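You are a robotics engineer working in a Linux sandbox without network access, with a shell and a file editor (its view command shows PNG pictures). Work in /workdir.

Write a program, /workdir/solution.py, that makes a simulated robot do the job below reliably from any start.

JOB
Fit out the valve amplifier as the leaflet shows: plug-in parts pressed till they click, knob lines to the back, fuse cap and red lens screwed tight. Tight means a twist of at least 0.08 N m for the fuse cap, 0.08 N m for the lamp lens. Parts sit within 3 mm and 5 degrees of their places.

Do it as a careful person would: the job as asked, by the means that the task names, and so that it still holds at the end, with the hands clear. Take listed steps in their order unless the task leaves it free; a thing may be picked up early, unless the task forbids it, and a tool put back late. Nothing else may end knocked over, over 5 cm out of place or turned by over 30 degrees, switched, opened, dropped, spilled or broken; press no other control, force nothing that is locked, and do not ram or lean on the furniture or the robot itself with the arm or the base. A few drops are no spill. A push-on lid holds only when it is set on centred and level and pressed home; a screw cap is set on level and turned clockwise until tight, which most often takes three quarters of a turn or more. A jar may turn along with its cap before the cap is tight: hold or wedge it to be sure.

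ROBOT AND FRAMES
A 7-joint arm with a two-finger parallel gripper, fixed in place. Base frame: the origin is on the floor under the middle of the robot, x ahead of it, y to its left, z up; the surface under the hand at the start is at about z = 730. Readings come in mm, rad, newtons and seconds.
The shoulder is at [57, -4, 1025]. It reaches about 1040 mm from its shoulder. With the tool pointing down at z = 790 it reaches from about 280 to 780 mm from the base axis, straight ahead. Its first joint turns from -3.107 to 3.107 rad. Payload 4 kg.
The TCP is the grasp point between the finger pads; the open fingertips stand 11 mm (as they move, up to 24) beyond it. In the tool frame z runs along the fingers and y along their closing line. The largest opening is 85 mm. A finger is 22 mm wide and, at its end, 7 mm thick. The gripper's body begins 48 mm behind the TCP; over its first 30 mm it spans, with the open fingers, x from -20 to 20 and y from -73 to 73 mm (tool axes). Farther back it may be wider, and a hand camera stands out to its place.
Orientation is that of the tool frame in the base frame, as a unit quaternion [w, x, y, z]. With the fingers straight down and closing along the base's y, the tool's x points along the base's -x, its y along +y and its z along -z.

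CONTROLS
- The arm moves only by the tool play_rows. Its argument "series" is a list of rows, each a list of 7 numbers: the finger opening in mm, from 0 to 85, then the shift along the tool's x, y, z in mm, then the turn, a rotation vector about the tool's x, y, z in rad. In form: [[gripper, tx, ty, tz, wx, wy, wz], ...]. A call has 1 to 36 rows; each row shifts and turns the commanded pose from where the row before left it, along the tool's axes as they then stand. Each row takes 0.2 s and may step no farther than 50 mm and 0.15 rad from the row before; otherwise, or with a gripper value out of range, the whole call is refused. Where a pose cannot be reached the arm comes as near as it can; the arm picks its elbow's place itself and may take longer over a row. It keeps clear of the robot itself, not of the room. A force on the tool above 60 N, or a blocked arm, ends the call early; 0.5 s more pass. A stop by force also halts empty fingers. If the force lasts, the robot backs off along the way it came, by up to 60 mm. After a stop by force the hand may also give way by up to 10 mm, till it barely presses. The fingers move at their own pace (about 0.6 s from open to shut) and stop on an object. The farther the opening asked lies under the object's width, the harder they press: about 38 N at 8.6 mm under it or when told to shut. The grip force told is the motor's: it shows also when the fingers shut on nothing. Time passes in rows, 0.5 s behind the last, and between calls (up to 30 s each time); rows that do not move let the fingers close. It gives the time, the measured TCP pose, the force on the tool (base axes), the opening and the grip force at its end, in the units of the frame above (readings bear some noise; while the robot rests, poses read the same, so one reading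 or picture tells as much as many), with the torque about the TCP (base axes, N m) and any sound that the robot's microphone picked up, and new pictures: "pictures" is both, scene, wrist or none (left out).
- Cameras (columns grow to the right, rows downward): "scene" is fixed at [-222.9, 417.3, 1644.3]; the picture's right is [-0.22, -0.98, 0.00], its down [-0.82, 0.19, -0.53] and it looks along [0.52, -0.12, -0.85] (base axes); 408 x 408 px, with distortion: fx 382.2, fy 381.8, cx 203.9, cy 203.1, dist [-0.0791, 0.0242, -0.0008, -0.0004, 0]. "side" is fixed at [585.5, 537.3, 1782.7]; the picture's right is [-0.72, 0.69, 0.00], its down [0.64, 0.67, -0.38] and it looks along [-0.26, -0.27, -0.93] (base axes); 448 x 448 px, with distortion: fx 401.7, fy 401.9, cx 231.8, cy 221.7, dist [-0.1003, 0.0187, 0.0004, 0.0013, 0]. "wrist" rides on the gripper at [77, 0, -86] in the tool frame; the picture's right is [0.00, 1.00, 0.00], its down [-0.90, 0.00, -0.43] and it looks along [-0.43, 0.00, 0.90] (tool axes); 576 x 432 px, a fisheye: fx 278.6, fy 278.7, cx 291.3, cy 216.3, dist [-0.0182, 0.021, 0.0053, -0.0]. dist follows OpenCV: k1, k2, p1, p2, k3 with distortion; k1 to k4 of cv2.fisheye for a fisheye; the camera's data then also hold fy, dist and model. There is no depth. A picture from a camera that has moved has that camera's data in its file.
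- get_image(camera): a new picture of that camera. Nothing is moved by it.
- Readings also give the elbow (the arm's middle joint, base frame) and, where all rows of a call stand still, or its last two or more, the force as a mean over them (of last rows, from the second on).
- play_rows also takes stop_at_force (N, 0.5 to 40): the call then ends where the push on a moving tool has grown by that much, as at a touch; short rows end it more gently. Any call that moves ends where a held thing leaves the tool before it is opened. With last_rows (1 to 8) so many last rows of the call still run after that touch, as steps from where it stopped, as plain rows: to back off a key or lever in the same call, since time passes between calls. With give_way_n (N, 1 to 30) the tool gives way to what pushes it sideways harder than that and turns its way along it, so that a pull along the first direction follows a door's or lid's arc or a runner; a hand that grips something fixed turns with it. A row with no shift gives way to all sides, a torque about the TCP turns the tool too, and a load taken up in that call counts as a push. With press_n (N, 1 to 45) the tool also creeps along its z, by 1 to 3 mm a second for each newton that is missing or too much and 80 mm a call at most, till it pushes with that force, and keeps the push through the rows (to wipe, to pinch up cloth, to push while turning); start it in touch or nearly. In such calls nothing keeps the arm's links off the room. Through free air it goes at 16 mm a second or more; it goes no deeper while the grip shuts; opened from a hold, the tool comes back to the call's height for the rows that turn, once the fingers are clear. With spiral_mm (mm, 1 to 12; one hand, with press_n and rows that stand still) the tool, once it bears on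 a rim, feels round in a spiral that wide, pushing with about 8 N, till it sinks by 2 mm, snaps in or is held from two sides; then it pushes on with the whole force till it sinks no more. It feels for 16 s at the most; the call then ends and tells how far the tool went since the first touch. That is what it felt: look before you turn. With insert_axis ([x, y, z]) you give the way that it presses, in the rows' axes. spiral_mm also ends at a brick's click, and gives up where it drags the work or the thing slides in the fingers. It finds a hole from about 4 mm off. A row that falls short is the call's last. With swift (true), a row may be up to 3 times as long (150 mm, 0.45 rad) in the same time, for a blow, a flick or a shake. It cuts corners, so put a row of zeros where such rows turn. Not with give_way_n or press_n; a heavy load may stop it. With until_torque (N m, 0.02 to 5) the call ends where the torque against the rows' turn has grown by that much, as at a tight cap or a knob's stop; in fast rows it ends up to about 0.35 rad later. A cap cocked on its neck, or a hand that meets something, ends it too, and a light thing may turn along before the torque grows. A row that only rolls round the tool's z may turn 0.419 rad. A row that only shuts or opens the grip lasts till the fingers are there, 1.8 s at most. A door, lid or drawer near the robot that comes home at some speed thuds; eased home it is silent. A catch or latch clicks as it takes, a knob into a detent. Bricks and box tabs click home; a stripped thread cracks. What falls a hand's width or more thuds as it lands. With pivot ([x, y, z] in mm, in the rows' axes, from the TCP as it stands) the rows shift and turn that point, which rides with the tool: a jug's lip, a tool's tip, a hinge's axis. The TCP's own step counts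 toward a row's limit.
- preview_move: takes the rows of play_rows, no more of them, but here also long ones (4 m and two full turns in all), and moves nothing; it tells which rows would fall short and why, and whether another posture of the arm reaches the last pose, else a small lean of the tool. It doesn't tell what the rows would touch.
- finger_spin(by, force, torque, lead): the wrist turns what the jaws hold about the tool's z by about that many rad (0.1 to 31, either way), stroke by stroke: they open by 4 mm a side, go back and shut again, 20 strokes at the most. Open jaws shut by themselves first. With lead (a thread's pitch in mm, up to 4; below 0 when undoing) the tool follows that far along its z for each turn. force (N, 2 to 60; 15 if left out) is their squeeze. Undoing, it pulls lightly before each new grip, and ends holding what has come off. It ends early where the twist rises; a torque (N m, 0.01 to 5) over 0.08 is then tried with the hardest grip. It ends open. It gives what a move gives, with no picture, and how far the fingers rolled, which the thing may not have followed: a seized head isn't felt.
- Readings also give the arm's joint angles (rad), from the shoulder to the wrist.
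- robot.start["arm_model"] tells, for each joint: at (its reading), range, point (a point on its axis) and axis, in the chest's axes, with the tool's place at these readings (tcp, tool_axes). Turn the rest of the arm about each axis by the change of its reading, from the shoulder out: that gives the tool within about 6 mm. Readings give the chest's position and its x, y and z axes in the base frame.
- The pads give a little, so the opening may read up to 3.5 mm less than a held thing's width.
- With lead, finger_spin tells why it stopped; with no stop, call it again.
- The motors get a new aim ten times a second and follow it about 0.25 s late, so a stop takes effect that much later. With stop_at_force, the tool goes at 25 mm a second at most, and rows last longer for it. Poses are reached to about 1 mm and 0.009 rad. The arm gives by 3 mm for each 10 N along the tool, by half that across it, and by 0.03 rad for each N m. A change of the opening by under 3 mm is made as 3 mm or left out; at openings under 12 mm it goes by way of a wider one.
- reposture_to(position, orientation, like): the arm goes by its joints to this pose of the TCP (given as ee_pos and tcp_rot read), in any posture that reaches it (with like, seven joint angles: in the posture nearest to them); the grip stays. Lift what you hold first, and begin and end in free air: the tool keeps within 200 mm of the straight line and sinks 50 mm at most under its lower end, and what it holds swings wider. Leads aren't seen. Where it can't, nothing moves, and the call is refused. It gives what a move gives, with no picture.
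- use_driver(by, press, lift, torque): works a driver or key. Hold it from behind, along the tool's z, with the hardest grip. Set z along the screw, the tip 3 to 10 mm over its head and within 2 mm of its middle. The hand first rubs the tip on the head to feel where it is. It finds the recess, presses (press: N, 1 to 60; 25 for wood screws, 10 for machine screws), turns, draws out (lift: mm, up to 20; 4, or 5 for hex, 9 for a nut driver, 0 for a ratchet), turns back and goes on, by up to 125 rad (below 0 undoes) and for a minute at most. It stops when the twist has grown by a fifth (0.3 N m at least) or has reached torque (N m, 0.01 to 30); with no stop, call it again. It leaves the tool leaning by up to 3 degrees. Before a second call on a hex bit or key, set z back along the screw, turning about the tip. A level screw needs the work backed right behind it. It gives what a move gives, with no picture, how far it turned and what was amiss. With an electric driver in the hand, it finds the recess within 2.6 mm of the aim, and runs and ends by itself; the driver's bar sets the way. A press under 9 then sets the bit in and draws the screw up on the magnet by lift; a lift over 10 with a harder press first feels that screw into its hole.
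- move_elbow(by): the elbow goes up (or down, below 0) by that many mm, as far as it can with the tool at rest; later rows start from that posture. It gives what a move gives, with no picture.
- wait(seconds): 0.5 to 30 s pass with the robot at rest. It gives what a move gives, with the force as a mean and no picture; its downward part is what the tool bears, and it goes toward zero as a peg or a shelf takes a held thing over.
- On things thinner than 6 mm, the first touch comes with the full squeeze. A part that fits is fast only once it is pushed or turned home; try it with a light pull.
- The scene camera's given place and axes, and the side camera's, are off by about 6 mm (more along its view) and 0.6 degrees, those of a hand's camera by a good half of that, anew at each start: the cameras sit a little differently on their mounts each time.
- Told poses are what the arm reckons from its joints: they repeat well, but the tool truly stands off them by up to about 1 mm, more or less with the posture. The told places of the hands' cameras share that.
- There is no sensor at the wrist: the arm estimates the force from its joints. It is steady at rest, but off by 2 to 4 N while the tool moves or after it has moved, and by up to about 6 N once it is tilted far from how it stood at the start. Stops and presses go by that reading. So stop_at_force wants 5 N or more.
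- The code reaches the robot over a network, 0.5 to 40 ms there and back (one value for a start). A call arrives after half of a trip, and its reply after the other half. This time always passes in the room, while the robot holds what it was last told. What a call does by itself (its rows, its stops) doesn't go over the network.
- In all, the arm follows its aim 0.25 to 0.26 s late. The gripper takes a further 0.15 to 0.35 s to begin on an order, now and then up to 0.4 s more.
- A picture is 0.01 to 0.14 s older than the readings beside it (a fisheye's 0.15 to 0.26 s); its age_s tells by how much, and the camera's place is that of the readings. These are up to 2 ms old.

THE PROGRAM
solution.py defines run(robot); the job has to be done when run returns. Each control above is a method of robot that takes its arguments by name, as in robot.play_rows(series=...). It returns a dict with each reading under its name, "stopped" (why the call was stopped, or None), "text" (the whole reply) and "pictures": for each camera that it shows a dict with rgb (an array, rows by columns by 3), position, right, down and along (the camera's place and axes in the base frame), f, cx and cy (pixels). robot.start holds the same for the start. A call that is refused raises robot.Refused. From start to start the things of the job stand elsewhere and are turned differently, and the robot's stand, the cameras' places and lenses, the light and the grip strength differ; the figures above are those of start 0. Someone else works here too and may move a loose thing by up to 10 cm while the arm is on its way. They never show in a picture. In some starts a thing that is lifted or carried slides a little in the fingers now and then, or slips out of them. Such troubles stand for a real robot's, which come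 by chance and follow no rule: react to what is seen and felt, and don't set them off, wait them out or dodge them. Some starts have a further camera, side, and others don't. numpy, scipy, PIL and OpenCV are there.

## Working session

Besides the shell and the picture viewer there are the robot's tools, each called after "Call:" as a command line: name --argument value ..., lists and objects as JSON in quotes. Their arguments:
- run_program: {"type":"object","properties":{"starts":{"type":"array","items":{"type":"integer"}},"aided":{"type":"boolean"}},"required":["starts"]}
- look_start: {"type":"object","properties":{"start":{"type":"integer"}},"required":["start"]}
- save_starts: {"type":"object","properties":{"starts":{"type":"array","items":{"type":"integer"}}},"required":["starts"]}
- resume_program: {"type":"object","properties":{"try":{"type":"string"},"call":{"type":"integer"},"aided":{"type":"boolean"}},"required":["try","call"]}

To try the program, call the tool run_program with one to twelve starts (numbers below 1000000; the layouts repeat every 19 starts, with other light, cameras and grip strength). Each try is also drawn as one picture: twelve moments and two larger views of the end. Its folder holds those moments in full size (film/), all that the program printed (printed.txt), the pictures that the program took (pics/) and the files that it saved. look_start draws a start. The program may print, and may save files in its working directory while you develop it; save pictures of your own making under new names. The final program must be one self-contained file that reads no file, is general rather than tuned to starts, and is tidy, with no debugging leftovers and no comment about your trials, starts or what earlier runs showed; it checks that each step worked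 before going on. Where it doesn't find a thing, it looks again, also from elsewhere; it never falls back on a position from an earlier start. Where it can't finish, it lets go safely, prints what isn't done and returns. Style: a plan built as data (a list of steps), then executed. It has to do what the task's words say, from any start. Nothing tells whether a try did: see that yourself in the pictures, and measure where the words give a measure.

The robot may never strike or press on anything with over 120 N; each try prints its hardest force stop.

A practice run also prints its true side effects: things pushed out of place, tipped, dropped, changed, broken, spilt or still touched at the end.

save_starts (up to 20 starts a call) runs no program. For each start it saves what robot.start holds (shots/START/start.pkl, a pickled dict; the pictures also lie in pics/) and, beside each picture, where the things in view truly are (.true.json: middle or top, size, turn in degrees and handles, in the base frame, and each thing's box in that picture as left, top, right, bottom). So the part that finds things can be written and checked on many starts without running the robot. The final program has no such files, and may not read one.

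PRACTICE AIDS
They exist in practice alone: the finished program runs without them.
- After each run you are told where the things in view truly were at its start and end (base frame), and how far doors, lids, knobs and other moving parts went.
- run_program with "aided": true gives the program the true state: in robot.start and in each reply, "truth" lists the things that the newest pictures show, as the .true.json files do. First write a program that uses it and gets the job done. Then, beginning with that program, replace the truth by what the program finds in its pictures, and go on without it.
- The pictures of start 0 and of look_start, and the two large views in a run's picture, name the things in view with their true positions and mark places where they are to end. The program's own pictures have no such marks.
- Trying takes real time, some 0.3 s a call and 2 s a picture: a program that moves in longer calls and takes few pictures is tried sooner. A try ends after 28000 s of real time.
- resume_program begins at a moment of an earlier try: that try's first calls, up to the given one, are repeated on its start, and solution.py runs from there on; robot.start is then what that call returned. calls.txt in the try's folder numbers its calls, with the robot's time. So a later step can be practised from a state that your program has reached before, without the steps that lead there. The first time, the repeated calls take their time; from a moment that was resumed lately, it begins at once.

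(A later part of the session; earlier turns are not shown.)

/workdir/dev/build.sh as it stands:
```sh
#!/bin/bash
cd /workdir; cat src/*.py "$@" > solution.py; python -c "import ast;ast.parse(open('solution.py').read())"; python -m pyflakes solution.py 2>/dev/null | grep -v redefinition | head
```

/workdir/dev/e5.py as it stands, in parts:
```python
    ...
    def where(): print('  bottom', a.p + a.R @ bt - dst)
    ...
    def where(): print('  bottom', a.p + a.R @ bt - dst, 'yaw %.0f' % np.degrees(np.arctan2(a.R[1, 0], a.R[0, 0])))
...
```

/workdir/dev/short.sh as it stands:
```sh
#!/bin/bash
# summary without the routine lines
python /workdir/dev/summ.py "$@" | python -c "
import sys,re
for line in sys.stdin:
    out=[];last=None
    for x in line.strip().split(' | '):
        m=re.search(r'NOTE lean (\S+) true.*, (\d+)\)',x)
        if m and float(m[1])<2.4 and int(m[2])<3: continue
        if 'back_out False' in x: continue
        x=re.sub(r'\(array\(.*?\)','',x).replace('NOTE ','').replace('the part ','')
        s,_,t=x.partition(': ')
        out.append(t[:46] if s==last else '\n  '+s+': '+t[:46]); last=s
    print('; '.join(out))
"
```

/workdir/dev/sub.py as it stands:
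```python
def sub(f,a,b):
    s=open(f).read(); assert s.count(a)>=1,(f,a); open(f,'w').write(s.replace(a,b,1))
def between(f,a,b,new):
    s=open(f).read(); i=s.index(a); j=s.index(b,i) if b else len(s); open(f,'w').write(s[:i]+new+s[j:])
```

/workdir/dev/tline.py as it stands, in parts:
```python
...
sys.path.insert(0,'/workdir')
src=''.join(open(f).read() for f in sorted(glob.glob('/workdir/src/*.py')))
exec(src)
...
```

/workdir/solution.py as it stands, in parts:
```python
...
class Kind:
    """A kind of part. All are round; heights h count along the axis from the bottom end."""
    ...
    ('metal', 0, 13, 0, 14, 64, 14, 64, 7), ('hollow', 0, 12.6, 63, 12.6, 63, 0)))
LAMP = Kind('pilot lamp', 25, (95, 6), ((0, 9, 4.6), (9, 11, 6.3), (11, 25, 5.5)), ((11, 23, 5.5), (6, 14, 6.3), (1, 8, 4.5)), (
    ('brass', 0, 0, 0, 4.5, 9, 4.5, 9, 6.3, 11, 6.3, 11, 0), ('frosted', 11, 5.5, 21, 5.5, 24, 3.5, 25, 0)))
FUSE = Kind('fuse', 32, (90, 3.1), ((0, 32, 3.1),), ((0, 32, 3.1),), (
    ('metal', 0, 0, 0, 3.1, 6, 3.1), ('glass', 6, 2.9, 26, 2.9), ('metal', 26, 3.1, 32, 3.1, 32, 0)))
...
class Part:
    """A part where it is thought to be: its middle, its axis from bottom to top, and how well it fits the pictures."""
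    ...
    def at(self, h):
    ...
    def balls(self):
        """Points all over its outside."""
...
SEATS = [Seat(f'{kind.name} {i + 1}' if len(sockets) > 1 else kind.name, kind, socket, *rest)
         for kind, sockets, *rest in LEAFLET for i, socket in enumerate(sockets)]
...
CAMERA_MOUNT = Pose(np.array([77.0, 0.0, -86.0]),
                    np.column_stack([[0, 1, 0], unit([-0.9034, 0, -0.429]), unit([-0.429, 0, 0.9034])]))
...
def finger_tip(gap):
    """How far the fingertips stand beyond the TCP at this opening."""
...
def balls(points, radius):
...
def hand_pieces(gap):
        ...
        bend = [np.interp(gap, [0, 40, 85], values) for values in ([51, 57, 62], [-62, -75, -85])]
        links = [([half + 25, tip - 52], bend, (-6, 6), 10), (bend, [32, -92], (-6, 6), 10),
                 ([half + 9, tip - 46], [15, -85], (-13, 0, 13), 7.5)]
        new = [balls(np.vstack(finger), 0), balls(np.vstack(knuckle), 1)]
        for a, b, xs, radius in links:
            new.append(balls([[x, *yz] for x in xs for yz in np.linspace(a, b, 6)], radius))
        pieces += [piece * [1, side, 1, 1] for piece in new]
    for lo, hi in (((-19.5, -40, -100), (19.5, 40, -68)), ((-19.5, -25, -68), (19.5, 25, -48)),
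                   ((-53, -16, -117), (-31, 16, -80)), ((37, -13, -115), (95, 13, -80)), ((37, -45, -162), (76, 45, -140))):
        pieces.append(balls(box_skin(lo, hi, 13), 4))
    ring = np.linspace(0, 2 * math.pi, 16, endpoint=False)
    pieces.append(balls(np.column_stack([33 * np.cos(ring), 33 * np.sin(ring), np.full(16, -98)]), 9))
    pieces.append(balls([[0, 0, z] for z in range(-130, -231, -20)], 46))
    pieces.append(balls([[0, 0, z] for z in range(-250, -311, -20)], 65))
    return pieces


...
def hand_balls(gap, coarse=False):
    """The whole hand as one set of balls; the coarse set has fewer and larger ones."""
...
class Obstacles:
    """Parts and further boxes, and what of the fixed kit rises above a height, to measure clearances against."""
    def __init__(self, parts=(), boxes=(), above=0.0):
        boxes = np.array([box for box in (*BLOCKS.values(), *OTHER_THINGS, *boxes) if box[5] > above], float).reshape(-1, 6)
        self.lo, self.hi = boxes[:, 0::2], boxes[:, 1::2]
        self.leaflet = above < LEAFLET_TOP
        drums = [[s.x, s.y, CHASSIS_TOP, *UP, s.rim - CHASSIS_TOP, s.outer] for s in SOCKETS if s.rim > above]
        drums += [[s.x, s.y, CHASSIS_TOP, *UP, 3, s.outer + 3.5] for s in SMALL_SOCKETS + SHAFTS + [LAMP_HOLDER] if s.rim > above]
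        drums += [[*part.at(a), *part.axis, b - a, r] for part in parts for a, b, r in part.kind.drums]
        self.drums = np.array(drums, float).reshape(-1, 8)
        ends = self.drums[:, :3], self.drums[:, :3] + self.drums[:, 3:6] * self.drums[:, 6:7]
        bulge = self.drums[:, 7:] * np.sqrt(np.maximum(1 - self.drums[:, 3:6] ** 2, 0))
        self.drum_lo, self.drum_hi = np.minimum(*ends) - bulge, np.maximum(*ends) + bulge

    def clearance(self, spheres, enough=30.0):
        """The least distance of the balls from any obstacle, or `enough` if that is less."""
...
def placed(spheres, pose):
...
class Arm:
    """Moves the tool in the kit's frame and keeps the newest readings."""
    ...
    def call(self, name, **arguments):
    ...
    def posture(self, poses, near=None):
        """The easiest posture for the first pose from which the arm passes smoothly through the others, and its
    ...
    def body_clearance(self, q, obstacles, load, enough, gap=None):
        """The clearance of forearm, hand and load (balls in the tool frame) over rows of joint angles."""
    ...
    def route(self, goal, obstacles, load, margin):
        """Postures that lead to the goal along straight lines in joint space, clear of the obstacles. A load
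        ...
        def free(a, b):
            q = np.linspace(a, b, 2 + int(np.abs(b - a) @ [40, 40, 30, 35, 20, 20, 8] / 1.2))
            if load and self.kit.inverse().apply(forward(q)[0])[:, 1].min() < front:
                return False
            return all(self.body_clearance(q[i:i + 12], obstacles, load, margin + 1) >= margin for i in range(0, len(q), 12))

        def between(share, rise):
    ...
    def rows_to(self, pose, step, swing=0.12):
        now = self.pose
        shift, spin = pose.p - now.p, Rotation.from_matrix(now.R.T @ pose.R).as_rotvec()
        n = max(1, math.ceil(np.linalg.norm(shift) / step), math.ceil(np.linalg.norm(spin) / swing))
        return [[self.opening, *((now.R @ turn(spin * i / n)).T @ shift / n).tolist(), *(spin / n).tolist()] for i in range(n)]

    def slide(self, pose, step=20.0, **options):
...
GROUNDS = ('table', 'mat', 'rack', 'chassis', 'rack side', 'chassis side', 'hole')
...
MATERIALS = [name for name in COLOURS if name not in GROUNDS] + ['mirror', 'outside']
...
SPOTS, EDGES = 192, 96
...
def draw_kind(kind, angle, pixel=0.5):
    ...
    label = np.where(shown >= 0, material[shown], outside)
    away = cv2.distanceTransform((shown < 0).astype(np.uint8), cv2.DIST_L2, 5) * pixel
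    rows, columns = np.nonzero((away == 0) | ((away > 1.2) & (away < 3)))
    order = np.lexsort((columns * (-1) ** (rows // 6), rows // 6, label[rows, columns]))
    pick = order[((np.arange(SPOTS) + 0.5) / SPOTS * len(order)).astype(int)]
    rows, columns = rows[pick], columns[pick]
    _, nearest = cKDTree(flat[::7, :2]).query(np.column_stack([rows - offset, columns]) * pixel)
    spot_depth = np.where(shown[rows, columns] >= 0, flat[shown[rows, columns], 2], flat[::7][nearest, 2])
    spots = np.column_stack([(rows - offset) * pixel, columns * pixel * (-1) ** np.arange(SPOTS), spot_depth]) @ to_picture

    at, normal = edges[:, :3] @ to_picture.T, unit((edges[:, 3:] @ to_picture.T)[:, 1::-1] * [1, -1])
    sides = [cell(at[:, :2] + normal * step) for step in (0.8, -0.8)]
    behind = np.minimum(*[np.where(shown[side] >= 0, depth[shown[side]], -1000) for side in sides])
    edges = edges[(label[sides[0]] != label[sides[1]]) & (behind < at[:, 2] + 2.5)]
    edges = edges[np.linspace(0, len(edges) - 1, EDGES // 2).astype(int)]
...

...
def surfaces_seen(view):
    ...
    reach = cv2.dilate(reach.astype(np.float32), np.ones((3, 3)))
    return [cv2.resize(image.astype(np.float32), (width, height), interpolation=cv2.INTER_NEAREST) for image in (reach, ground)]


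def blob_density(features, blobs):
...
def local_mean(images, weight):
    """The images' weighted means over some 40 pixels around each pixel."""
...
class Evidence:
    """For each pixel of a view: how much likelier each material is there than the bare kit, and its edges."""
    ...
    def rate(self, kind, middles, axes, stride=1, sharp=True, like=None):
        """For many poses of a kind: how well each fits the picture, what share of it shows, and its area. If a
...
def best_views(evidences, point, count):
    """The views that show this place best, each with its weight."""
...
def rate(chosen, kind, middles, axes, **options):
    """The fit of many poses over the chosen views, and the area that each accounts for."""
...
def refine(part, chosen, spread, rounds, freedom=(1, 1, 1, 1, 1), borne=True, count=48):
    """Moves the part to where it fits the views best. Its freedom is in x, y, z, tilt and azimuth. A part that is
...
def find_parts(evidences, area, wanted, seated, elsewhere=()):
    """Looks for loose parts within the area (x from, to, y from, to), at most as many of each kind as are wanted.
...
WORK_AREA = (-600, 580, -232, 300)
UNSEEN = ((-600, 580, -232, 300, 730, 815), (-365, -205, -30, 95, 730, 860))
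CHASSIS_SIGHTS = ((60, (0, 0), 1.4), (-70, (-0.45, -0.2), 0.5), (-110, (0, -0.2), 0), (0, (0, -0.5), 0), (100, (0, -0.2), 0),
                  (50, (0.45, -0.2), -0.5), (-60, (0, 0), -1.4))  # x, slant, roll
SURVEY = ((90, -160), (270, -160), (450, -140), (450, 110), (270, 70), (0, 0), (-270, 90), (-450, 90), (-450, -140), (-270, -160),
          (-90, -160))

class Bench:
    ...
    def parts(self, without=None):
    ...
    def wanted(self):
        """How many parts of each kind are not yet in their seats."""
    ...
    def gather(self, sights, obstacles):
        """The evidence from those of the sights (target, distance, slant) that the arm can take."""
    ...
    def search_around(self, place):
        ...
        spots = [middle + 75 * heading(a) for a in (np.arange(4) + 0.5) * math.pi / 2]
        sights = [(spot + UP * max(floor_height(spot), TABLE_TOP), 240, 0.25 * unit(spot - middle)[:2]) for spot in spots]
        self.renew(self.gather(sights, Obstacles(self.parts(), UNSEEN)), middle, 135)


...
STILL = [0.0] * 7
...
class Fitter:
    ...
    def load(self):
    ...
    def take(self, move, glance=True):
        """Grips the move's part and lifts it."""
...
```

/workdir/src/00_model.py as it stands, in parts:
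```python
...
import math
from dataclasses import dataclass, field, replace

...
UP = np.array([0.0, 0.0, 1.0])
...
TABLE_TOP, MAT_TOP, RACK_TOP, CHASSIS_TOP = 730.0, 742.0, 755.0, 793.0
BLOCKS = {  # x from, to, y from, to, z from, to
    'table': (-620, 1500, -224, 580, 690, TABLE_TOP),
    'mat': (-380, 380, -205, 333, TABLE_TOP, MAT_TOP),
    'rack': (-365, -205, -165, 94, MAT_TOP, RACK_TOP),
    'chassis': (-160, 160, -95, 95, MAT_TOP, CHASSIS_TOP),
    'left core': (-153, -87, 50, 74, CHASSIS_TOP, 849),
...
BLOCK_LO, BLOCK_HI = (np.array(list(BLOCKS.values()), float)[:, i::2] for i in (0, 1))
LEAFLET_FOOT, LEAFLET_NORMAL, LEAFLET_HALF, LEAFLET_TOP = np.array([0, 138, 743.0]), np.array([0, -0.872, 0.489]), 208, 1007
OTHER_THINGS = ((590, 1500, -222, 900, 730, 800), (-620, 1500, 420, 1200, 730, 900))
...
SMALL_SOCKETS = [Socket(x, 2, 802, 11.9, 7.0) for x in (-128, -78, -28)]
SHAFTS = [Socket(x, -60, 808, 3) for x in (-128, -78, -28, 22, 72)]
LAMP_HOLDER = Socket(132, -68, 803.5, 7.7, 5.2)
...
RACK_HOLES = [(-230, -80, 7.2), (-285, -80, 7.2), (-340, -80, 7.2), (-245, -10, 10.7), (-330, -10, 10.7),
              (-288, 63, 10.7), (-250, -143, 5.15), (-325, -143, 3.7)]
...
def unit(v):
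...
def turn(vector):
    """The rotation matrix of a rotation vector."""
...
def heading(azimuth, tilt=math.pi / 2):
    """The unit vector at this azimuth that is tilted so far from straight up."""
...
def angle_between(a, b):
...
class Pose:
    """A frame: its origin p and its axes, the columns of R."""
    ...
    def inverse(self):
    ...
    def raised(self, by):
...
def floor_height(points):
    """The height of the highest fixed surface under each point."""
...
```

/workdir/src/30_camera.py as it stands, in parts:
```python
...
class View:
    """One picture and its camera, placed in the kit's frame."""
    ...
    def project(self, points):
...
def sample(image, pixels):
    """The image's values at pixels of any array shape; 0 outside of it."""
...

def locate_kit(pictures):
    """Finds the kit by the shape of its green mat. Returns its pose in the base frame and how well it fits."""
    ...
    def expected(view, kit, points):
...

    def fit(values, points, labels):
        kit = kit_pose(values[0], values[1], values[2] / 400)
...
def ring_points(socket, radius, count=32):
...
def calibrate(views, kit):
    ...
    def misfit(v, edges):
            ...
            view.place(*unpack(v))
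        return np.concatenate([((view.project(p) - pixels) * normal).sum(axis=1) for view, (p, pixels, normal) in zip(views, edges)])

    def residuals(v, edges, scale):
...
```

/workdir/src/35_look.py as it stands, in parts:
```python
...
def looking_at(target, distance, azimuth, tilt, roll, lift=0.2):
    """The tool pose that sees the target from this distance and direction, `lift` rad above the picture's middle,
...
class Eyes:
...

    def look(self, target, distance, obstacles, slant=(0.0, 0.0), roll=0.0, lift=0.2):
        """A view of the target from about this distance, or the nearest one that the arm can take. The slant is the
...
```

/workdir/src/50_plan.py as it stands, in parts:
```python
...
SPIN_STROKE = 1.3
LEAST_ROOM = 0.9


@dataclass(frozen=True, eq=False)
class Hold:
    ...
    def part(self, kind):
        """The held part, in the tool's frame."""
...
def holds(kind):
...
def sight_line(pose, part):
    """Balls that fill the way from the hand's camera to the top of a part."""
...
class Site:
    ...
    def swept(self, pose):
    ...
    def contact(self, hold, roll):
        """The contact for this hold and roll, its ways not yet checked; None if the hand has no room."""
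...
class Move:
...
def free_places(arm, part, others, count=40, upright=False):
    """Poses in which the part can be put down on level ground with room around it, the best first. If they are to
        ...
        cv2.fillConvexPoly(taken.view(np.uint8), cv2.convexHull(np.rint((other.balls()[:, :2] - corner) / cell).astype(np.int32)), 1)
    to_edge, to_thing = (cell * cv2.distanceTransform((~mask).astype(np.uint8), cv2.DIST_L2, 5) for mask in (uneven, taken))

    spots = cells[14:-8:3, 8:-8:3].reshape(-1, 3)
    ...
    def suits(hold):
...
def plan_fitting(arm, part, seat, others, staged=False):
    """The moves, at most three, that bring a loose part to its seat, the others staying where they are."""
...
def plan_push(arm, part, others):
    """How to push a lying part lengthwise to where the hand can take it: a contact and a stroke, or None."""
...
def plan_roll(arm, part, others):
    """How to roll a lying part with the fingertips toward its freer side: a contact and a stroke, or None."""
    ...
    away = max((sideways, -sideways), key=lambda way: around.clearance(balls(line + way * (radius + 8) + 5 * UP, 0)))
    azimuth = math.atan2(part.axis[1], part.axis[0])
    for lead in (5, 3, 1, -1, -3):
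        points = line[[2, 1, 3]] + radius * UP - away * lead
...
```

```bash
cd /workdir && cp -r src data/src_bak7 && cat > dev/lint.py <<'E'
import ast,re,collections,symtable,builtins
s=open('/workdir/solution.py').read(); t=ast.parse(s)
uses=collections.Counter(n.id for n in ast.walk(t) if isinstance(n,ast.Name) and isinstance(n.ctx,ast.Load))+collections.Counter(n.attr for n in ast.walk(t) if isinstance(n,ast.Attribute) and isinstance(n.ctx,ast.Load))
defs=set()
for n in ast.walk(t):
    if isinstance(n,(ast.FunctionDef,ast.ClassDef)): defs.add(n.name)
    if isinstance(n,ast.alias): defs.add(n.asname or n.name)
    if isinstance(n,ast.Name) and isinstance(n.ctx,ast.Store): defs.add(n.id)
    if isinstance(n,ast.Attribute) and isinstance(n.ctx,ast.Store): defs.add(n.attr)
    if isinstance(n,ast.arg): defs.add(n.arg)
print('unused',sorted(d for d in defs if not uses[d] and not d.startswith('_')))
for f in ast.walk(t):
    if isinstance(f,ast.FunctionDef):
        st={n.id for n in ast.walk(f) if isinstance(n,ast.Name) and isinstance(n.ctx,ast.Store)}|{a.arg for a in f.args.args}; ld={n.id for n in ast.walk(f) if isinstance(n,ast.Name) and isinstance(n.ctx,ast.Load)}
        if st-ld-{'_','self'}: print(f.name,st-ld-{'_','self'})
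top=symtable.symtable(s,'s','exec'); g={x.get_name() for x in top.get_symbols() if x.is_assigned() or x.is_imported() or x.is_namespace()}
def walk(tb):
    for x in tb.get_symbols():
        if x.is_global() and x.get_name() not in g and not hasattr(builtins,x.get_name()): print('undefined',x.get_name(),tb.get_name())
    for c in tb.get_children(): walk(c)
walk(top)
print('long',sum(len(l)>120 for l in s.split('\n')),'lines',s.count('\n'))
E
python dev/lint.py; awk 'length>120 {print substr(FILENAME,5,2) ":" FNR ":" $0}' src/*.py | sed -E 's/^([0-9]+:[0-9]+:) +/\1/' | cut -c1-60
```

```text
unused ['field', 'run']
long 67 lines 2218
00:37:LEAFLET_FOOT, LEAFLET_NORMAL, LEAFLET_HALF, LEAFLET_TO
10:40:LAMP = Kind('pilot lamp', 25, (95, 6), ((0, 9, 4.6), (
20:115:((-53, -16, -117), (-31, 16, -80)), ((37, -13, -115),
20:143:boxes = np.array([box for box in (*BLOCKS.values(), *
20:147:drums += [[s.x, s.y, CHASSIS_TOP, *UP, 3, s.outer + 3
20:159:behind = np.maximum(LEAFLET_NORMAL @ p - LEAFLET_NORM
20:171:least = min(least, (np.sqrt((np.maximum(d, 0) ** 2).s
20:175:a, b = np.sqrt(np.maximum((q * q).sum(axis=0) - h * h
20:176:least = min(least, (np.hypot(np.maximum(a, 0), np.max
20:209:return self.kit.inverse() @ Pose(np.array(self.readin
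20:262:return min(column.min(), mast.min(), obstacles.cleara
20:279:return all(self.body_clearance(q[i:i + 12], obstacles
20:292:shares = [self.random.uniform(0.2, 0.8)] if count == 
20:340:return [[self.opening, *((now.R @ turn(spin * i / n))
30:53:cv2.circle(mask, np.rint(self.middle).astype(int).toli
30:108:score = sum(cv2.matchTemplate(plan, (expected(view, k
30:142:score = ((sample(blue, pixels) * signs).reshape(len(s
30:150:rings = [(*ring_points(s, radius), np.full(32, sign))
30:175:return np.concatenate([((view.project(p) - pixels) * 
30:179:return np.concatenate([np.sign(r) * np.sqrt(np.log1p(
35:10:return Pose(target - distance * sight, np.column_stack
35:38:pose = looking_at(target, distance * farther, math.ata
40:32:PLAIN_GROUND = ((75, 0, 0, 0, 4, 1.5, 1.5), (21, -6, 0
40:63:material.append(np.where(grazing & (name == 'metal'), 
40:68:edges += [[*(ends[0] + (ends[1] - ends[0]) * (i + 0.5)
40:93:spots = np.column_stack([(rows - offset) * pixel, colu
40:127:return [cv2.resize(image.astype(np.float32), (width, 
40:167:unknown = np.where(room, 0.6 * anything + 0.3 * blob_
40:168:bare = np.maximum.reduce([unknown * shows[0]] + [dens
40:212:angle = np.arccos(cosine) if like is None else np.ful
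40:246:total, shown, area = total + weight * size * fit, sho
40:253:height = np.maximum(cv2.erode(floor_height(places), n
40:269:column, row = (np.clip(points[..., i] + low + 0.5, 0,
40:304:for x, y, radius in RACK_HOLES if 0.3 < radius - kind
40:310:axis = UP * np.sign(part.axis[2]) if standing else he
40:312:middle = part.middle * [1, 1, 0] + UP * (height + min
40:321:spokes = part.at(part.kind.length) + np.array([headin
40:368:options.append((refine(racked, chosen, 0.4, 4, (1, 1,
40:388:inner, outer = (np.median([sample(f, view.project(fac
40:425:value = evidence.rate(kind, middles[use].reshape(-1, 
50:30:wider = Obstacles([Part(replace(kind, drums=[d for d i
50:31:for degrees, side in itertools.product((0, 10, 20, 30,
50:35:reaches = {deep} | {r for r in (kind.rest[1] - 2, kind
50:36:for reach, h in itertools.product(reaches if degrees %
50:41:if len(touching) < 10 or body.clearance(placed(hand[ha
50:113:self.efforts[key] = 0.6 * self.arm.posture([pose.rais
50:150:best = min(filter(None, (best, self.contact(hold, rol
50:223:cv2.fillConvexPoly(taken.view(np.uint8), cv2.convexHu
50:224:to_edge, to_thing = (cell * cv2.distanceTransform((~m
50:233:line = np.zeros((1, 3)) if azimuth is None else np.ou
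50:234:edge, room = (sample(image, ((spots[:, None] + line)[
50:237:row[:] = np.where((edge > (kind.rest[1] + 5 if azimut
50:260:return sorted(((hold.cost + hold.push_cost, hold) for
50:307:for (rank, point), slant, azimuth, side in itertools.
50:309:pose = Pose(point - 11 * low * (slant > 0) - z * fing
50:330:if floor_height(there.middle + way * (kind.length / 2
50:335:behind = (part.middle - way * (kind.length / 2 + 18))
60:7:CHASSIS_SIGHTS = ((60, (0, 0), 1.4), (-70, (-0.45, -0.2
60:9:SURVEY = ((90, -160), (270, -160), (450, -140), (450, 1
60:87:old = [part for part in self.loose if np.abs(part.midd
60:89:self.loose += find_parts(evidences, (x - reach, x + re
60:105:evidences = self.gather([(part.middle, 165 + 0.4 * pa
60:125:sights = [(spot + UP * max(floor_height(spot), TABLE_
70:155:if seen > 0.5 and refine(part, [(evidence, 1.0)], 0.8
70:190:"""Sets the held part in its seat and makes it fast. 
70:278:needed = np.vstack([placed(hand_balls(round(leave.ope
70:287:self.arm.call('play_rows', series=[STILL] * 10, press
```

```bash
cd /workdir && export OMP_NUM_THREADS=1 && cat > /tmp/rew.py <<'E'
import glob
R={
'00:37':'''LEAFLET_FOOT, LEAFLET_NORMAL = np.array([0, 138, 743.0]), np.array([0, -0.872, 0.489])
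LEAFLET_HALF, LEAFLET_TOP = 208, 1007''',
'10:40':'''LAMP = Kind('pilot lamp', 25, (95, 6), ((0, 9, 4.6), (9, 11, 6.3), (11, 25, 5.5)),
            ((11, 23, 5.5), (6, 14, 6.3), (1, 8, 4.5)), (''',
'20:115':'''((-53, -16, -117), (-31, 16, -80)), ((37, -13, -115), (95, 13, -80)),
((37, -45, -162), (76, 45, -140))):''',
'20:143':'''boxes = np.array([box for box in (*BLOCKS.values(), *OTHER_THINGS, *boxes) if box[5] > above], float)
boxes = boxes.reshape(-1, 6)''',
'20:147':'''drums += [[s.x, s.y, CHASSIS_TOP, *UP, 3, s.outer + 3.5]
          for s in SMALL_SOCKETS + SHAFTS + [LAMP_HOLDER] if s.rim > above]''',
'20:159':'''beside = np.maximum(np.abs(p[0]) - LEAFLET_HALF, p[2] - LEAFLET_TOP)
behind = np.maximum(LEAFLET_NORMAL @ p - LEAFLET_NORMAL @ LEAFLET_FOOT, beside)''',
'20:171':'''distance = np.sqrt((np.maximum(d, 0) ** 2).sum(axis=0)) + np.minimum(d.max(axis=0), 0)
least = min(least, (distance - radius).min())''',
'20:175':'''a = np.sqrt(np.maximum((q * q).sum(axis=0) - h * h, 0)) - self.drums[i, 7]
b = np.maximum(-h, h - self.drums[i, 6])''',
'20:176':'''distance = np.hypot(np.maximum(a, 0), np.maximum(b, 0)) + np.minimum(np.maximum(a, b), 0)
least = min(least, (distance - radius).min())''',
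'20:209':'''axes = Rotation.from_quat([x, y, z, w]).as_matrix()
return self.kit.inverse() @ Pose(np.array(self.reading['ee_pos'], float), axes)''',
'20:262':'''spheres = np.column_stack([points.reshape(-1, 3), radii])
return min(column.min(), mast.min(), obstacles.clearance(spheres, enough))''',
'20:279':'''return all(self.body_clearance(q[i:i + 12], obstacles, load, margin + 1) >= margin
           for i in range(0, len(q), 12))''',
'20:292':'''offset = self.random.uniform(0.2, 0.8) if count == 1 else self.random.uniform(0, 0.1)
shares = np.linspace(0, 0.9, count) + offset''',
'20:340':'''return [[self.opening, *((now.R @ turn(spin * i / n)).T @ shift / n).tolist(), *(spin / n).tolist()]
        for i in range(n)]''',
'30:53':'''radius = int(1.04 * self.focal[0]) if self.fisheye else 9999
cv2.circle(mask, np.rint(self.middle).astype(int).tolist(), radius, 1, -1)''',
'30:108':'''score = sum(cv2.matchTemplate(plan, template(expected(view, kit, points)), cv2.TM_CCORR)''',
'30:142':'''contrast = (sample(blue, pixels) * signs).reshape(len(shifts), -1, 48).mean(axis=2)
score = (contrast.clip(-0.1, 0.25) * seen).sum(axis=1)''',
'30:150':'''rings = [(*ring_points(s, radius), np.full(32, sign))
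         for s in WHITE_SOCKETS for radius, sign in ((s.inner, 1), (s.outer, -1))]''',
'30:175':'''return np.concatenate([((view.project(p) - pixels) * normal).sum(axis=1)
                       for view, (p, pixels, normal) in zip(views, edges)])''',
'30:179':'''priors = v / [20, 20, 20, 0.3, 3, 3, 3, 1.2, 1.2, 1.2]
return np.concatenate([np.sign(r) * np.sqrt(np.log1p(r * r)) / 5, priors])''',
'35:10':'''camera = Pose(target - distance * sight, np.column_stack([np.cross(down, along), down, along]))
return camera @ CAMERA_MOUNT.inverse()''',
'35:38':'''azimuth, tilt = math.atan2(sy, sx), math.asin(math.hypot(sx, sy))
pose = looking_at(target, distance * farther, azimuth, tilt, outward + roll + rolled)''',
'40:32':'''# The same for plain ground, measured against its own mean.
PLAIN_GROUND = ((75, 0, 0, 0, 4, 1.5, 1.5), (21, -6, 0, 0, 11, 2.2, 2), (4, -35, 1, 0, 25, 3, 3))''',
'40:63':'''mirrors = grazing & (name == 'metal')
material.append(np.where(mirrors, MATERIALS.index('mirror'), MATERIALS.index(name)).ravel())''',
'40:68':'''run = ends[1] - ends[0]
edges += [[*(ends[0] + run * (i + 0.5) / count), *unit(run)] for i in range(count)]'''.replace('run','side'),
'40:93':'''spots = np.column_stack([(rows - offset) * pixel, columns * pixel * (-1) ** np.arange(SPOTS), spot_depth])
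spots = spots @ to_picture''',
'40:127':'''return [cv2.resize(image.astype(np.float32), (width, height), interpolation=cv2.INTER_NEAREST)
        for image in (reach, ground)]''',
'40:167':'''plain = blob_density(features - local_mean(features, room), PLAIN_GROUND)
unknown = np.where(room, 0.6 * anything + 0.3 * plain, 1.5 * anything)''',
'40:168':'''bare = np.maximum.reduce([unknown * shows[0], *(density[name] * at for name, at in zip(GROUNDS, shows[1:]))])''',
'40:212':'''angle = np.arccos(cosine)
if like:
    angle = np.full(len(axes), angle_between(like.axis, view.eye - like.middle))''',
'40:246':'''total = total + weight * size * fit
shown = shown + weight * size * np.maximum(share, 0.6)
area = area + weight * size * share''',
'40:253':'''table = TABLE_TOP * (places[..., 1] > BLOCK_LO[0, 1] - 3)
height = np.maximum(cv2.erode(floor_height(places), np.ones((3, 3))), table)''',
'40:269':'''column = np.clip(points[..., 0] + 700.5, 0, 1399).astype(int)
row = np.clip(points[..., 1] + 300.5, 0, 699).astype(int)''',
'40:304':'''for x, y, radius in RACK_HOLES
if 0.3 < radius - kind.drums[0][2] < 1.2 and (kind is FUSE or len(kind.drums) > 2)]''',
'40:310':'''azimuth = math.atan2(part.axis[1], part.axis[0])
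axis = UP * np.sign(part.axis[2]) if standing else heading(azimuth, math.radians(kind.rest[0]))''',
'40:312':'''ground = min(BLOCK_HI[:4, 2], key=lambda z: abs(z + height - part.middle[2]))
middle = part.middle * [1, 1, 0] + UP * (ground + height)''',
'40:321':'''spokes = np.array([heading(a) for a in angles])[:, None] * np.arange(4, 8.6, 0.5)[:, None]
spokes = spokes + part.at(part.kind.length)''',
'40:368':'''bonus = 0.4 if part.kind is FUSE else 0.2
options.append((refine(racked, chosen, 0.4, 4, (1, 1, 0, 0, 0), count=30), bonus))''',
'40:388':'''bands = [view.project(face + ring[:, None] * np.array(r)[:, None]) for r in ((4, 5, 6), (8.5, 9.3, 10.1))]
inner, outer = (np.median([sample(f, band).mean(axis=1) for f in evidence.features], axis=1)
                for band in bands)''',
'40:389':None,
'40:425':'''poses = middles[use].reshape(-1, 3), np.tile(axes, (len(use), 1))
value = evidence.rate(kind, *poses, stride=5, sharp=False)[0]''',
'50:30':'''bulges = replace(kind, drums=[drum for drum in kind.drums if drum[2] > radius + 0.5])
wider = Obstacles([Part(bulges, np.zeros(3), UP)], above=math.inf)
ends = np.arange(low - 8, high + 6, 2.0 if kind.length < 40 else 4.0)''',
'50:31':'''for degrees, side in itertools.product(HOLD_ANGLES, (1, -1)):''',
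'50:35':'''shallow = {r for r in (kind.rest[1] - 2, kind.rest[1] - 4, 9, 6, 3.5) if 3 < r < deep - 1 and degrees > 25}
reaches = {deep} | shallow''',
'50:36':'''for reach, h in itertools.product(reaches if degrees % 180 or side > 0 else (), ends):''',
'50:41':'''if (len(touching) < 10 or body.clearance(placed(hand[hand[:, 3] > 0], tool)) < 2.5
        or wider.clearance(placed(hand[pads], tool)) < 0.9):''',
'50:113':'''cost = self.arm.posture([pose.raised(50), *self.swept(pose)])[1] if high_enough else math.inf
self.efforts[key] = 0.6 * cost + abs(roll) * self.roll_cost''',
'50:150':'''options = filter(None, (best, self.contact(hold, roll)))
best = min(options, key=lambda contact: contact.cost, default=None)''',
'50:223':'''outline = np.rint((other.balls()[:, :2] - corner) / cell).astype(np.int32)
cv2.fillConvexPoly(taken.view(np.uint8), cv2.convexHull(outline), 1)''',
'50:224':'''to_edge, to_thing = (cell * cv2.distanceTransform((~mask).astype(np.uint8), cv2.DIST_L2, 5)
                     for mask in (uneven, taken))''',
'50:233':'''span = np.zeros(3) if azimuth is None else heading(azimuth) * kind.length
under = ((spots[:, None] + np.outer(np.linspace(-0.5, 0.5, 7), span))[..., :2] - corner) / cell''',
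'50:234':'''edge, room = (sample(image, under).min(axis=1) for image in (to_edge, to_thing))''',
'50:237':'''fits = (edge > (kind.rest[1] + 5 if azimuth is None else 12)) & (room > 14)
row[:] = np.where(fits, 25 / np.maximum(room, 1) + remote + askew, np.inf)''',
'50:260':'''usable = [(hold.cost + hold.push_cost, hold) for hold in holds(seat.kind) if suits(hold)]
return sorted(usable, key=lambda pair: pair[0])''',
'50:307':'''slants = (0, 0.3, 0.55, 0.8)
for (rank, point), slant, azimuth, side in itertools.product(enumerate(points), slants, azimuths, (1, -1)):''',
'50:309':'''axes = np.column_stack([side * low, np.cross(z, side * low), z])
pose = Pose(point - 11 * low * (slant > 0) - z * finger_tip(0), axes)''',
'50:330':'''ahead = there.middle + way * (kind.length / 2 + 6)
if floor_height(ahead) != ground or walls.clearance(there.balls()) < -2:''',
'50:335':'''behind = part.middle - way * (kind.length / 2 + 18)
behind[2] = ground + max(2.5, kind.rest[1] - 7)''',
'60:7':'''CHASSIS_SIGHTS = ((60, (0, 0), 1.4), (-70, (-0.45, -0.2), 0.5), (-110, (0, -0.2), 0), (0, (0, -0.5), 0),
                  (100, (0, -0.2), 0), (50, (0.45, -0.2), -0.5), (-60, (0, 0), -1.4))  # x, slant, roll''',
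'60:8':None,
'60:9':'''SURVEY = ((90, -160), (270, -160), (450, -140), (450, 110), (270, 70), (0, 0),
          (-270, 90), (-450, 90), (-450, -140), (-270, -160), (-90, -160))''',
'60:10':None,
'60:87':'''area = (x - reach, x + reach, y - reach, y + reach)
old = [part for part in self.loose
       if np.abs(part.middle[:2] - [x, y]).max() < reach and best_views(evidences, part.middle, 1)]''',
'60:89':'''self.loose += find_parts(evidences, area, self.wanted(), self.seated.values(), self.loose)''',
'60:105':'''sights = [(part.middle, 165 + 0.4 * part.kind.length, slant) for slant in slants]
evidences = self.gather(sights, Obstacles(self.parts()))''',
'60:125':'''sights = [(spot + UP * max(floor_height(spot), TABLE_TOP), 240, 0.25 * unit(spot - middle)[:2])
          for spot in spots]''',
'70:155':'''found = refine(part, [(evidence, 1.0)], 0.8, 3, (1, 1, 0, 0, 0), borne=False)
if seen > 0.5 and found.score < 0.3 * part.score:''',
'70:190':'''"""Sets the held part in its seat and makes it fast. If it stays loose or leans, it is taken out again."""''',
'70:278':'''hand = placed(hand_balls(round(leave.opening)), leave.pose)
needed = np.vstack([hand, sight_line(leave.pose, seat.part)])''',
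'70:287':'''down = (-self.arm.pose.R[2]).tolist()
self.arm.call('play_rows', series=[STILL] * 10, press_n=force, insert_axis=down, **options)''',
}
for f in sorted(glob.glob('/workdir/src/*.py')):
    out=[]
    for i,l in enumerate(open(f).read().split('\n'),1):
        k='%s:%d'%(f.split('/')[-1][:2],i)
        if k not in R: out.append(l); continue
        assert R[k] is None or len(l)>120,k
        ind=l[:len(l)-len(l.lstrip())]
        if R[k] is not None: out+=[ind+x for x in R[k].split('\n')]
    open(f,'w').write('\n'.join(out))
exec(open('/workdir/dev/sub.py').read())
sub('src/00_model.py','dataclass, field, replace','dataclass, replace')
sub('src/30_camera.py','''    def fit(values, points, labels):''','''    def template(labels):
        return (labels + 0.3 * np.abs(labels)).astype(np.float32)

    def fit(values, points, labels):''')
sub('src/35_look.py','slant=(0.0, 0.0), roll=0.0, lift=0.2):','slant=(0.0, 0.0), roll=0.0):')
sub('src/50_plan.py','LEAST_ROOM = 0.9\n','''LEAST_ROOM = 0.9
HOLD_ANGLES = (0, 10, 20, 30, 36, 42, 48, 55, 63, 72, 81, 90, 105, 120, 128, 136, 144, 160, 180)  # hand to part's axis
''')
E
python /tmp/rew.py && dev/build.sh && python dev/lint.py; awk 'length>120' solution.py; cat > dev/tsame.py <<'E'
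import sys,glob,pickle,hashlib,os,time
for f in sorted(glob.glob(sys.argv[1]+'/*.py')): exec(compile(open(f).read(),f,'exec'))
np.set_printoptions(precision=3,suppress=True,linewidth=200)
d=pickle.load(open('/workdir/data/s5.pkl','rb')); kit=Pose(*d['kit']); m=Pose(*d['mount'])
vs=[View(p,kit,m,85) for p in d['pics']]
P=find_parts([Evidence(v) for v in vs],WORK_AREA,collections.Counter(s.kind for s in SEATS),[])
out=[np.round([*p.middle,*p.axis,p.score],3).tolist() for p in P]
st=pickle.load(open('/workdir/shots/5/start.pkl','rb'))
class Rb: start=st
arm=Arm(Rb); arm.kit=kit
out.append(np.round(locate_kit([st['pictures']['scene']])[0].p,2).tolist())
for seat in SEATS[::2]:
    p=next(p for p in P if p.kind is seat.kind); mv=plan_fitting(arm,p,seat,[q for q in P if q is not p])
    out.append(mv and [(round(x.cost,4),x.take.pose.p.round(3).tolist()) for x in mv])
    out.append([q.middle.round(2).tolist() for q in free_places(arm,p,P,4)])
    if abs(p.axis[2])<.4:
        for r in (plan_push(arm,p,[q for q in P if q is not p]),plan_roll(arm,p,[q for q in P if q is not p])): out.append(r and r[0].pose.p.round(3).tolist())
for dx in (150,-300):
    q,_=arm.posture([looking_at(np.array([dx,-60,750.]),150,0,0,1.0)],arm.joints); w=q is not None and arm.route(q,Obstacles(P,UNSEEN),[],14); out.append(w and np.round(w,3).tolist())
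print(len(P),hashlib.md5(repr(out).encode()).hexdigest(),out[-2:])
E
python dev/tsame.py data/src_bak7; python dev/tsame.py src
```

```text
unused ['run']
long 0 lines 2284
20 75444c6b29b8299d3c294ba538437c23 [None, None]
20 75444c6b29b8299d3c294ba538437c23 [None, None]
```

```bash
cd /workdir && dev/build.sh dev/logger.py; df -h /workdir | tail -1; rm -rf runs/00* runs/01[0-5]*/pics runs/0[12]*/pics; du -sh runs
```

```text
/dev/vda        252G  9.7G   72G  12% /
5.0G	runs
```

Call:
run_program --starts '[2020,2021,2022,2023]' --aided true

```text
start 2020: the program ran to its end; ended at 1722 s after 845 calls; force stops 0; side effects: none; picture: runs/036_start2020/film.png
truly, at the start (base frame, mm): small valve middle [271.0, 358.0, 752.0], turned 127.0 degrees; valve shield middle [657.0, 207.0, 756.0], turned 139.0 degrees; small valve middle [321.0, 269.0, 752.0], turned 153.0 degrees; valve shield middle [709.0, 138.0, 756.0], turned 148.0 degrees; small valve middle [367.0, 282.0, 752.0], turned 52.0 degrees; valve shield middle [611.0, -46.0, 756.0], turned -174.0 degrees; power valve middle [425.0, 598.0, 758.0], turned 22.0 degrees; power valve middle [378.0, 648.0, 758.0], turned -18.0 degrees; rectifier valve middle [346.0, 570.0, 799.0], turned -45.0 degrees; smoothing capacitor middle [783.0, 190.0, 760.0], turned -139.0 degrees; smoothing capacitor middle [793.0, 77.0, 759.0], turned -143.0 degrees; pilot lamp middle [216.0, 346.0, 748.0], turned 161.0 degrees; fuse cap middle [726.0, 22.0, 753.0], turned 90.0 degrees; lamp lens middle [649.0, -15.0, 757.0], turned -45.0 degrees; control knob middle [570.0, 64.0, 751.0], turned -20.0 degrees; control knob middle [610.0, 24.0, 751.0], turned -85.0 degrees
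truly, at the end (base frame, mm): small valve middle [416.0, 414.0, 823.0], turned 134.0 degrees; valve shield middle [416.0, 414.0, 826.0], turned 137.0 degrees; small valve middle [487.0, 343.0, 823.0], turned -135.0 degrees; valve shield middle [452.0, 378.0, 826.0], turned -128.0 degrees; small valve middle [452.0, 378.0, 823.0], turned -139.0 degrees; valve shield middle [487.0, 343.0, 826.0], turned -126.0 degrees; power valve middle [569.0, 261.0, 841.0], turned 170.0 degrees; power valve middle [529.0, 300.0, 841.0], turned -174.0 degrees; rectifier valve middle [588.0, 326.0, 849.0], turned -59.0 degrees; smoothing capacitor middle [513.0, 403.0, 821.0], turned -103.0 degrees; smoothing capacitor middle [549.0, 366.0, 821.0], turned -85.0 degrees; pilot lamp middle [551.0, 181.0, 808.0], turned -95.0 degrees; fuse cap middle [595.0, 216.0, 818.0], turned 106.0 degrees; lamp lens middle [551.0, 181.0, 813.0], turned 62.0 degrees; control knob middle [408.0, 335.0, 805.0], turned -45.0 degrees; control knob middle [373.0, 370.0, 805.0], turned -45.0 degrees
troubles 1

start 2021: the program ran to its end; ended at 1783 s after 870 calls; force stops 0; side effects: none; picture: runs/036_start2021/film.png
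truly, at the start (base frame, mm): small valve middle [447.0, 277.0, 753.0], turned 157.0 degrees; valve shield middle [503.0, -122.0, 756.0], turned 164.0 degrees; small valve middle [501.0, 93.0, 752.0], turned -36.0 degrees; valve shield middle [697.0, -243.0, 756.0], turned -53.0 degrees; small valve middle [780.0, 261.0, 752.0], turned -122.0 degrees; valve shield middle [622.0, -349.0, 756.0], turned -106.0 degrees; power valve middle [678.0, 420.0, 746.0], turned -108.0 degrees; power valve middle [625.0, 215.0, 790.0], turned -90.0 degrees; rectifier valve middle [698.0, 258.0, 799.0], turned -90.0 degrees; smoothing capacitor middle [758.0, -332.0, 760.0], turned 116.0 degrees; smoothing capacitor middle [597.0, -456.0, 748.0], turned 20.0 degrees; pilot lamp middle [508.0, 141.0, 748.0], turned 177.0 degrees; fuse cap middle [565.0, -370.0, 753.0], turned -90.0 degrees; lamp lens middle [498.0, -370.0, 757.0], turned -90.0 degrees; control knob middle [498.0, -258.0, 751.0], turned -65.0 degrees; control knob middle [498.0, -314.0, 751.0], turned -130.0 degrees
truly, at the end (base frame, mm): small valve middle [637.0, 98.0, 823.0], turned 114.0 degrees; valve shield middle [637.0, 98.0, 826.0], turned 115.0 degrees; small valve middle [637.0, 48.0, 823.0], turned -135.0 degrees; valve shield middle [637.0, -2.0, 826.0], turned -173.0 degrees; small valve middle [637.0, -2.0, 823.0], turned 165.0 degrees; valve shield middle [637.0, 48.0, 826.0], turned -159.0 degrees; power valve middle [637.0, -62.0, 841.0], turned -50.0 degrees; power valve middle [637.0, -118.0, 841.0], turned 46.0 degrees; rectifier valve middle [696.0, -86.0, 849.0], turned -30.0 degrees; smoothing capacitor middle [697.0, 22.0, 821.0], turned -124.0 degrees; smoothing capacitor middle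 [697.0, -30.0, 821.0], turned -119.0 degrees; pilot lamp middle [567.0, -162.0, 808.0], turned -50.0 degrees; fuse cap middle [623.0, -168.0, 818.0], turned -75.0 degrees; lamp lens middle [567.0, -162.0, 813.0], turned 33.0 degrees; control knob middle [575.0, -2.0, 805.0], turned -89.0 degrees; control knob middle [575.0, 48.0, 805.0], turned -90.0 degrees
troubles 0

start 2022: the program ran to its end; ended at 1721 s after 823 calls; force stops 0; side effects: none; picture: runs/036_start2022/film.png
truly, at the start (base frame, mm): fuse middle [175.0, 380.0, 758.0], turned -45.0 degrees; small valve middle [280.0, 259.0, 752.0], turned -129.0 degrees; valve shield middle [762.0, 162.0, 756.0], turned 170.0 degrees; small valve middle [119.0, 373.0, 752.0], turned -144.0 degrees; valve shield middle [801.0, 119.0, 756.0], turned 159.0 degrees; small valve middle [217.0, 543.0, 740.0], turned 112.0 degrees; valve shield middle [521.0, -38.0, 756.0], turned -155.0 degrees; power valve middle [294.0, 714.0, 746.0], turned 103.0 degrees; power valve middle [403.0, 544.0, 758.0], turned -106.0 degrees; rectifier valve middle [346.0, 499.0, 799.0], turned -45.0 degrees; smoothing capacitor middle [729.0, 98.0, 760.0], turned -127.0 degrees; smoothing capacitor middle [818.0, 34.0, 759.0], turned 165.0 degrees; pilot lamp middle [216.0, 260.0, 748.0], turned -124.0 degrees; fuse cap middle [697.0, -39.0, 753.0], turned -45.0 degrees; lamp lens middle [649.0, -86.0, 757.0], turned -45.0 degrees; control knob middle [570.0, -7.0, 751.0], turned -20.0 degrees
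truly, at the end (base frame, mm): small valve middle [416.0, 343.0, 823.0], turned 135.0 degrees; valve shield middle [487.0, 272.0, 826.0], turned -127.0 degrees; small valve middle [452.0, 307.0, 823.0], turned -28.0 degrees; valve shield middle [417.0, 343.0, 826.0], turned 152.0 degrees; small valve middle [487.0, 272.0, 823.0], turned 1.0 degrees; valve shield middle [452.0, 308.0, 826.0], turned -112.0 degrees; power valve middle [570.0, 190.0, 841.0], turned -10.0 degrees; power valve middle [531.0, 229.0, 841.0], turned -89.0 degrees; rectifier valve middle [589.0, 255.0, 849.0], turned -44.0 degrees; smoothing capacitor middle [550.0, 295.0, 820.0], turned -100.0 degrees; smoothing capacitor middle [513.0, 332.0, 821.0], turned -19.0 degrees; pilot lamp middle [551.0, 110.0, 808.0], turned -36.0 degrees; fuse cap middle [595.0, 145.0, 818.0], turned -27.0 degrees; lamp lens middle [551.0, 110.0, 813.0], turned 77.0 degrees; control knob middle [514.0, 158.0, 805.0], turned -45.0 degrees; control knob middle [479.0, 193.0, 805.0], turned -46.0 degrees
troubles 0

start 2023: the program ran to its end; ended at 1805 s after 901 calls; force stops 0; side effects: none; picture: runs/036_start2023/film.png
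truly, at the start (base frame, mm): fuse middle [210.0, 486.0, 758.0], turned -45.0 degrees; small valve middle [202.0, 624.0, 741.0], turned -74.0 degrees; valve shield middle [685.0, 190.0, 756.0], turned 162.0 degrees; small valve middle [374.0, 305.0, 752.0], turned -85.0 degrees; valve shield middle [739.0, 152.0, 774.0], turned -45.0 degrees; small valve middle [448.0, 260.0, 752.0], turned -22.0 degrees; valve shield middle [621.0, 7.0, 756.0], turned 1.0 degrees; power valve middle [300.0, 583.0, 790.0], turned -45.0 degrees; power valve middle [360.0, 523.0, 790.0], turned -45.0 degrees; rectifier valve middle [444.0, 663.0, 762.0], turned 97.0 degrees; smoothing capacitor middle [735.0, 248.0, 760.0], turned 45.0 degrees; smoothing capacitor middle [901.0, 0.0, 748.0], turned -68.0 degrees; pilot lamp middle [162.0, 555.0, 736.0], turned -68.0 degrees; fuse cap middle [757.0, 63.0, 753.0], turned 106.0 degrees; lamp lens middle [698.0, -1.0, 754.0], turned -126.0 degrees; control knob middle [605.0, 99.0, 751.0], turned -20.0 degrees
truly, at the end (base frame, mm): small valve middle [522.0, 378.0, 823.0], turned 116.0 degrees; valve shield middle [452.0, 449.0, 826.0], turned 158.0 degrees; small valve middle [487.0, 413.0, 823.0], turned -89.0 degrees; valve shield middle [523.0, 379.0, 826.0], turned -89.0 degrees; small valve middle [451.0, 449.0, 823.0], turned 134.0 degrees; valve shield middle [487.0, 414.0, 826.0], turned -143.0 degrees; power valve middle [565.0, 336.0, 840.0], turned 75.0 degrees; power valve middle [605.0, 297.0, 840.0], turned 90.0 degrees; rectifier valve middle [624.0, 362.0, 849.0], turned -109.0 degrees; smoothing capacitor middle [548.0, 438.0, 821.0], turned -83.0 degrees; smoothing capacitor middle [585.0, 401.0, 820.0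], turned 39.0 degrees; pilot lamp middle [586.0, 216.0, 808.0], turned 111.0 degrees; fuse cap middle [630.0, 251.0, 818.0], turned 121.0 degrees; lamp lens middle [586.0, 216.0, 813.0], turned -138.0 degrees; control knob middle [514.0, 299.0, 805.0], turned -45.0 degrees; control knob middle [549.0, 264.0, 805.0], turned -45.0 degrees
troubles 0
```

```bash
cd /workdir && export OMP_NUM_THREADS=1 && R=$(ls runs | tail -1 | cut -c1-3); dev/short.sh $R; python dev/final.py $R
```

```text
  036_start2020: ; 
  power 2: HOLD [-1.5, -0.2, 1.7] t0/4.8; 
  shield 2: seems to have been moved; 
  END real 809 cpu 89: 

  036_start2021: ; 
  END real 842 cpu 88: 

  036_start2022: ; 
  small 2: lean 1.1 true , 3); 
  END real 820 cpu 82: 

  036_start2023: ; 
  small 2: lean 2.5 true , 2); 
  END real 863 cpu 88: 
036_start2020 17 small valve 3 [-0.7 -0.5  0.7] t2 (max 3)
036_start2021 17 
036_start2022 17 small valve 2 [-0.7  0.1  0.5] t1 (max 3) | fuse [-1.7 -0.1  0. ] t0 (max 2)
036_start2023 17 
```

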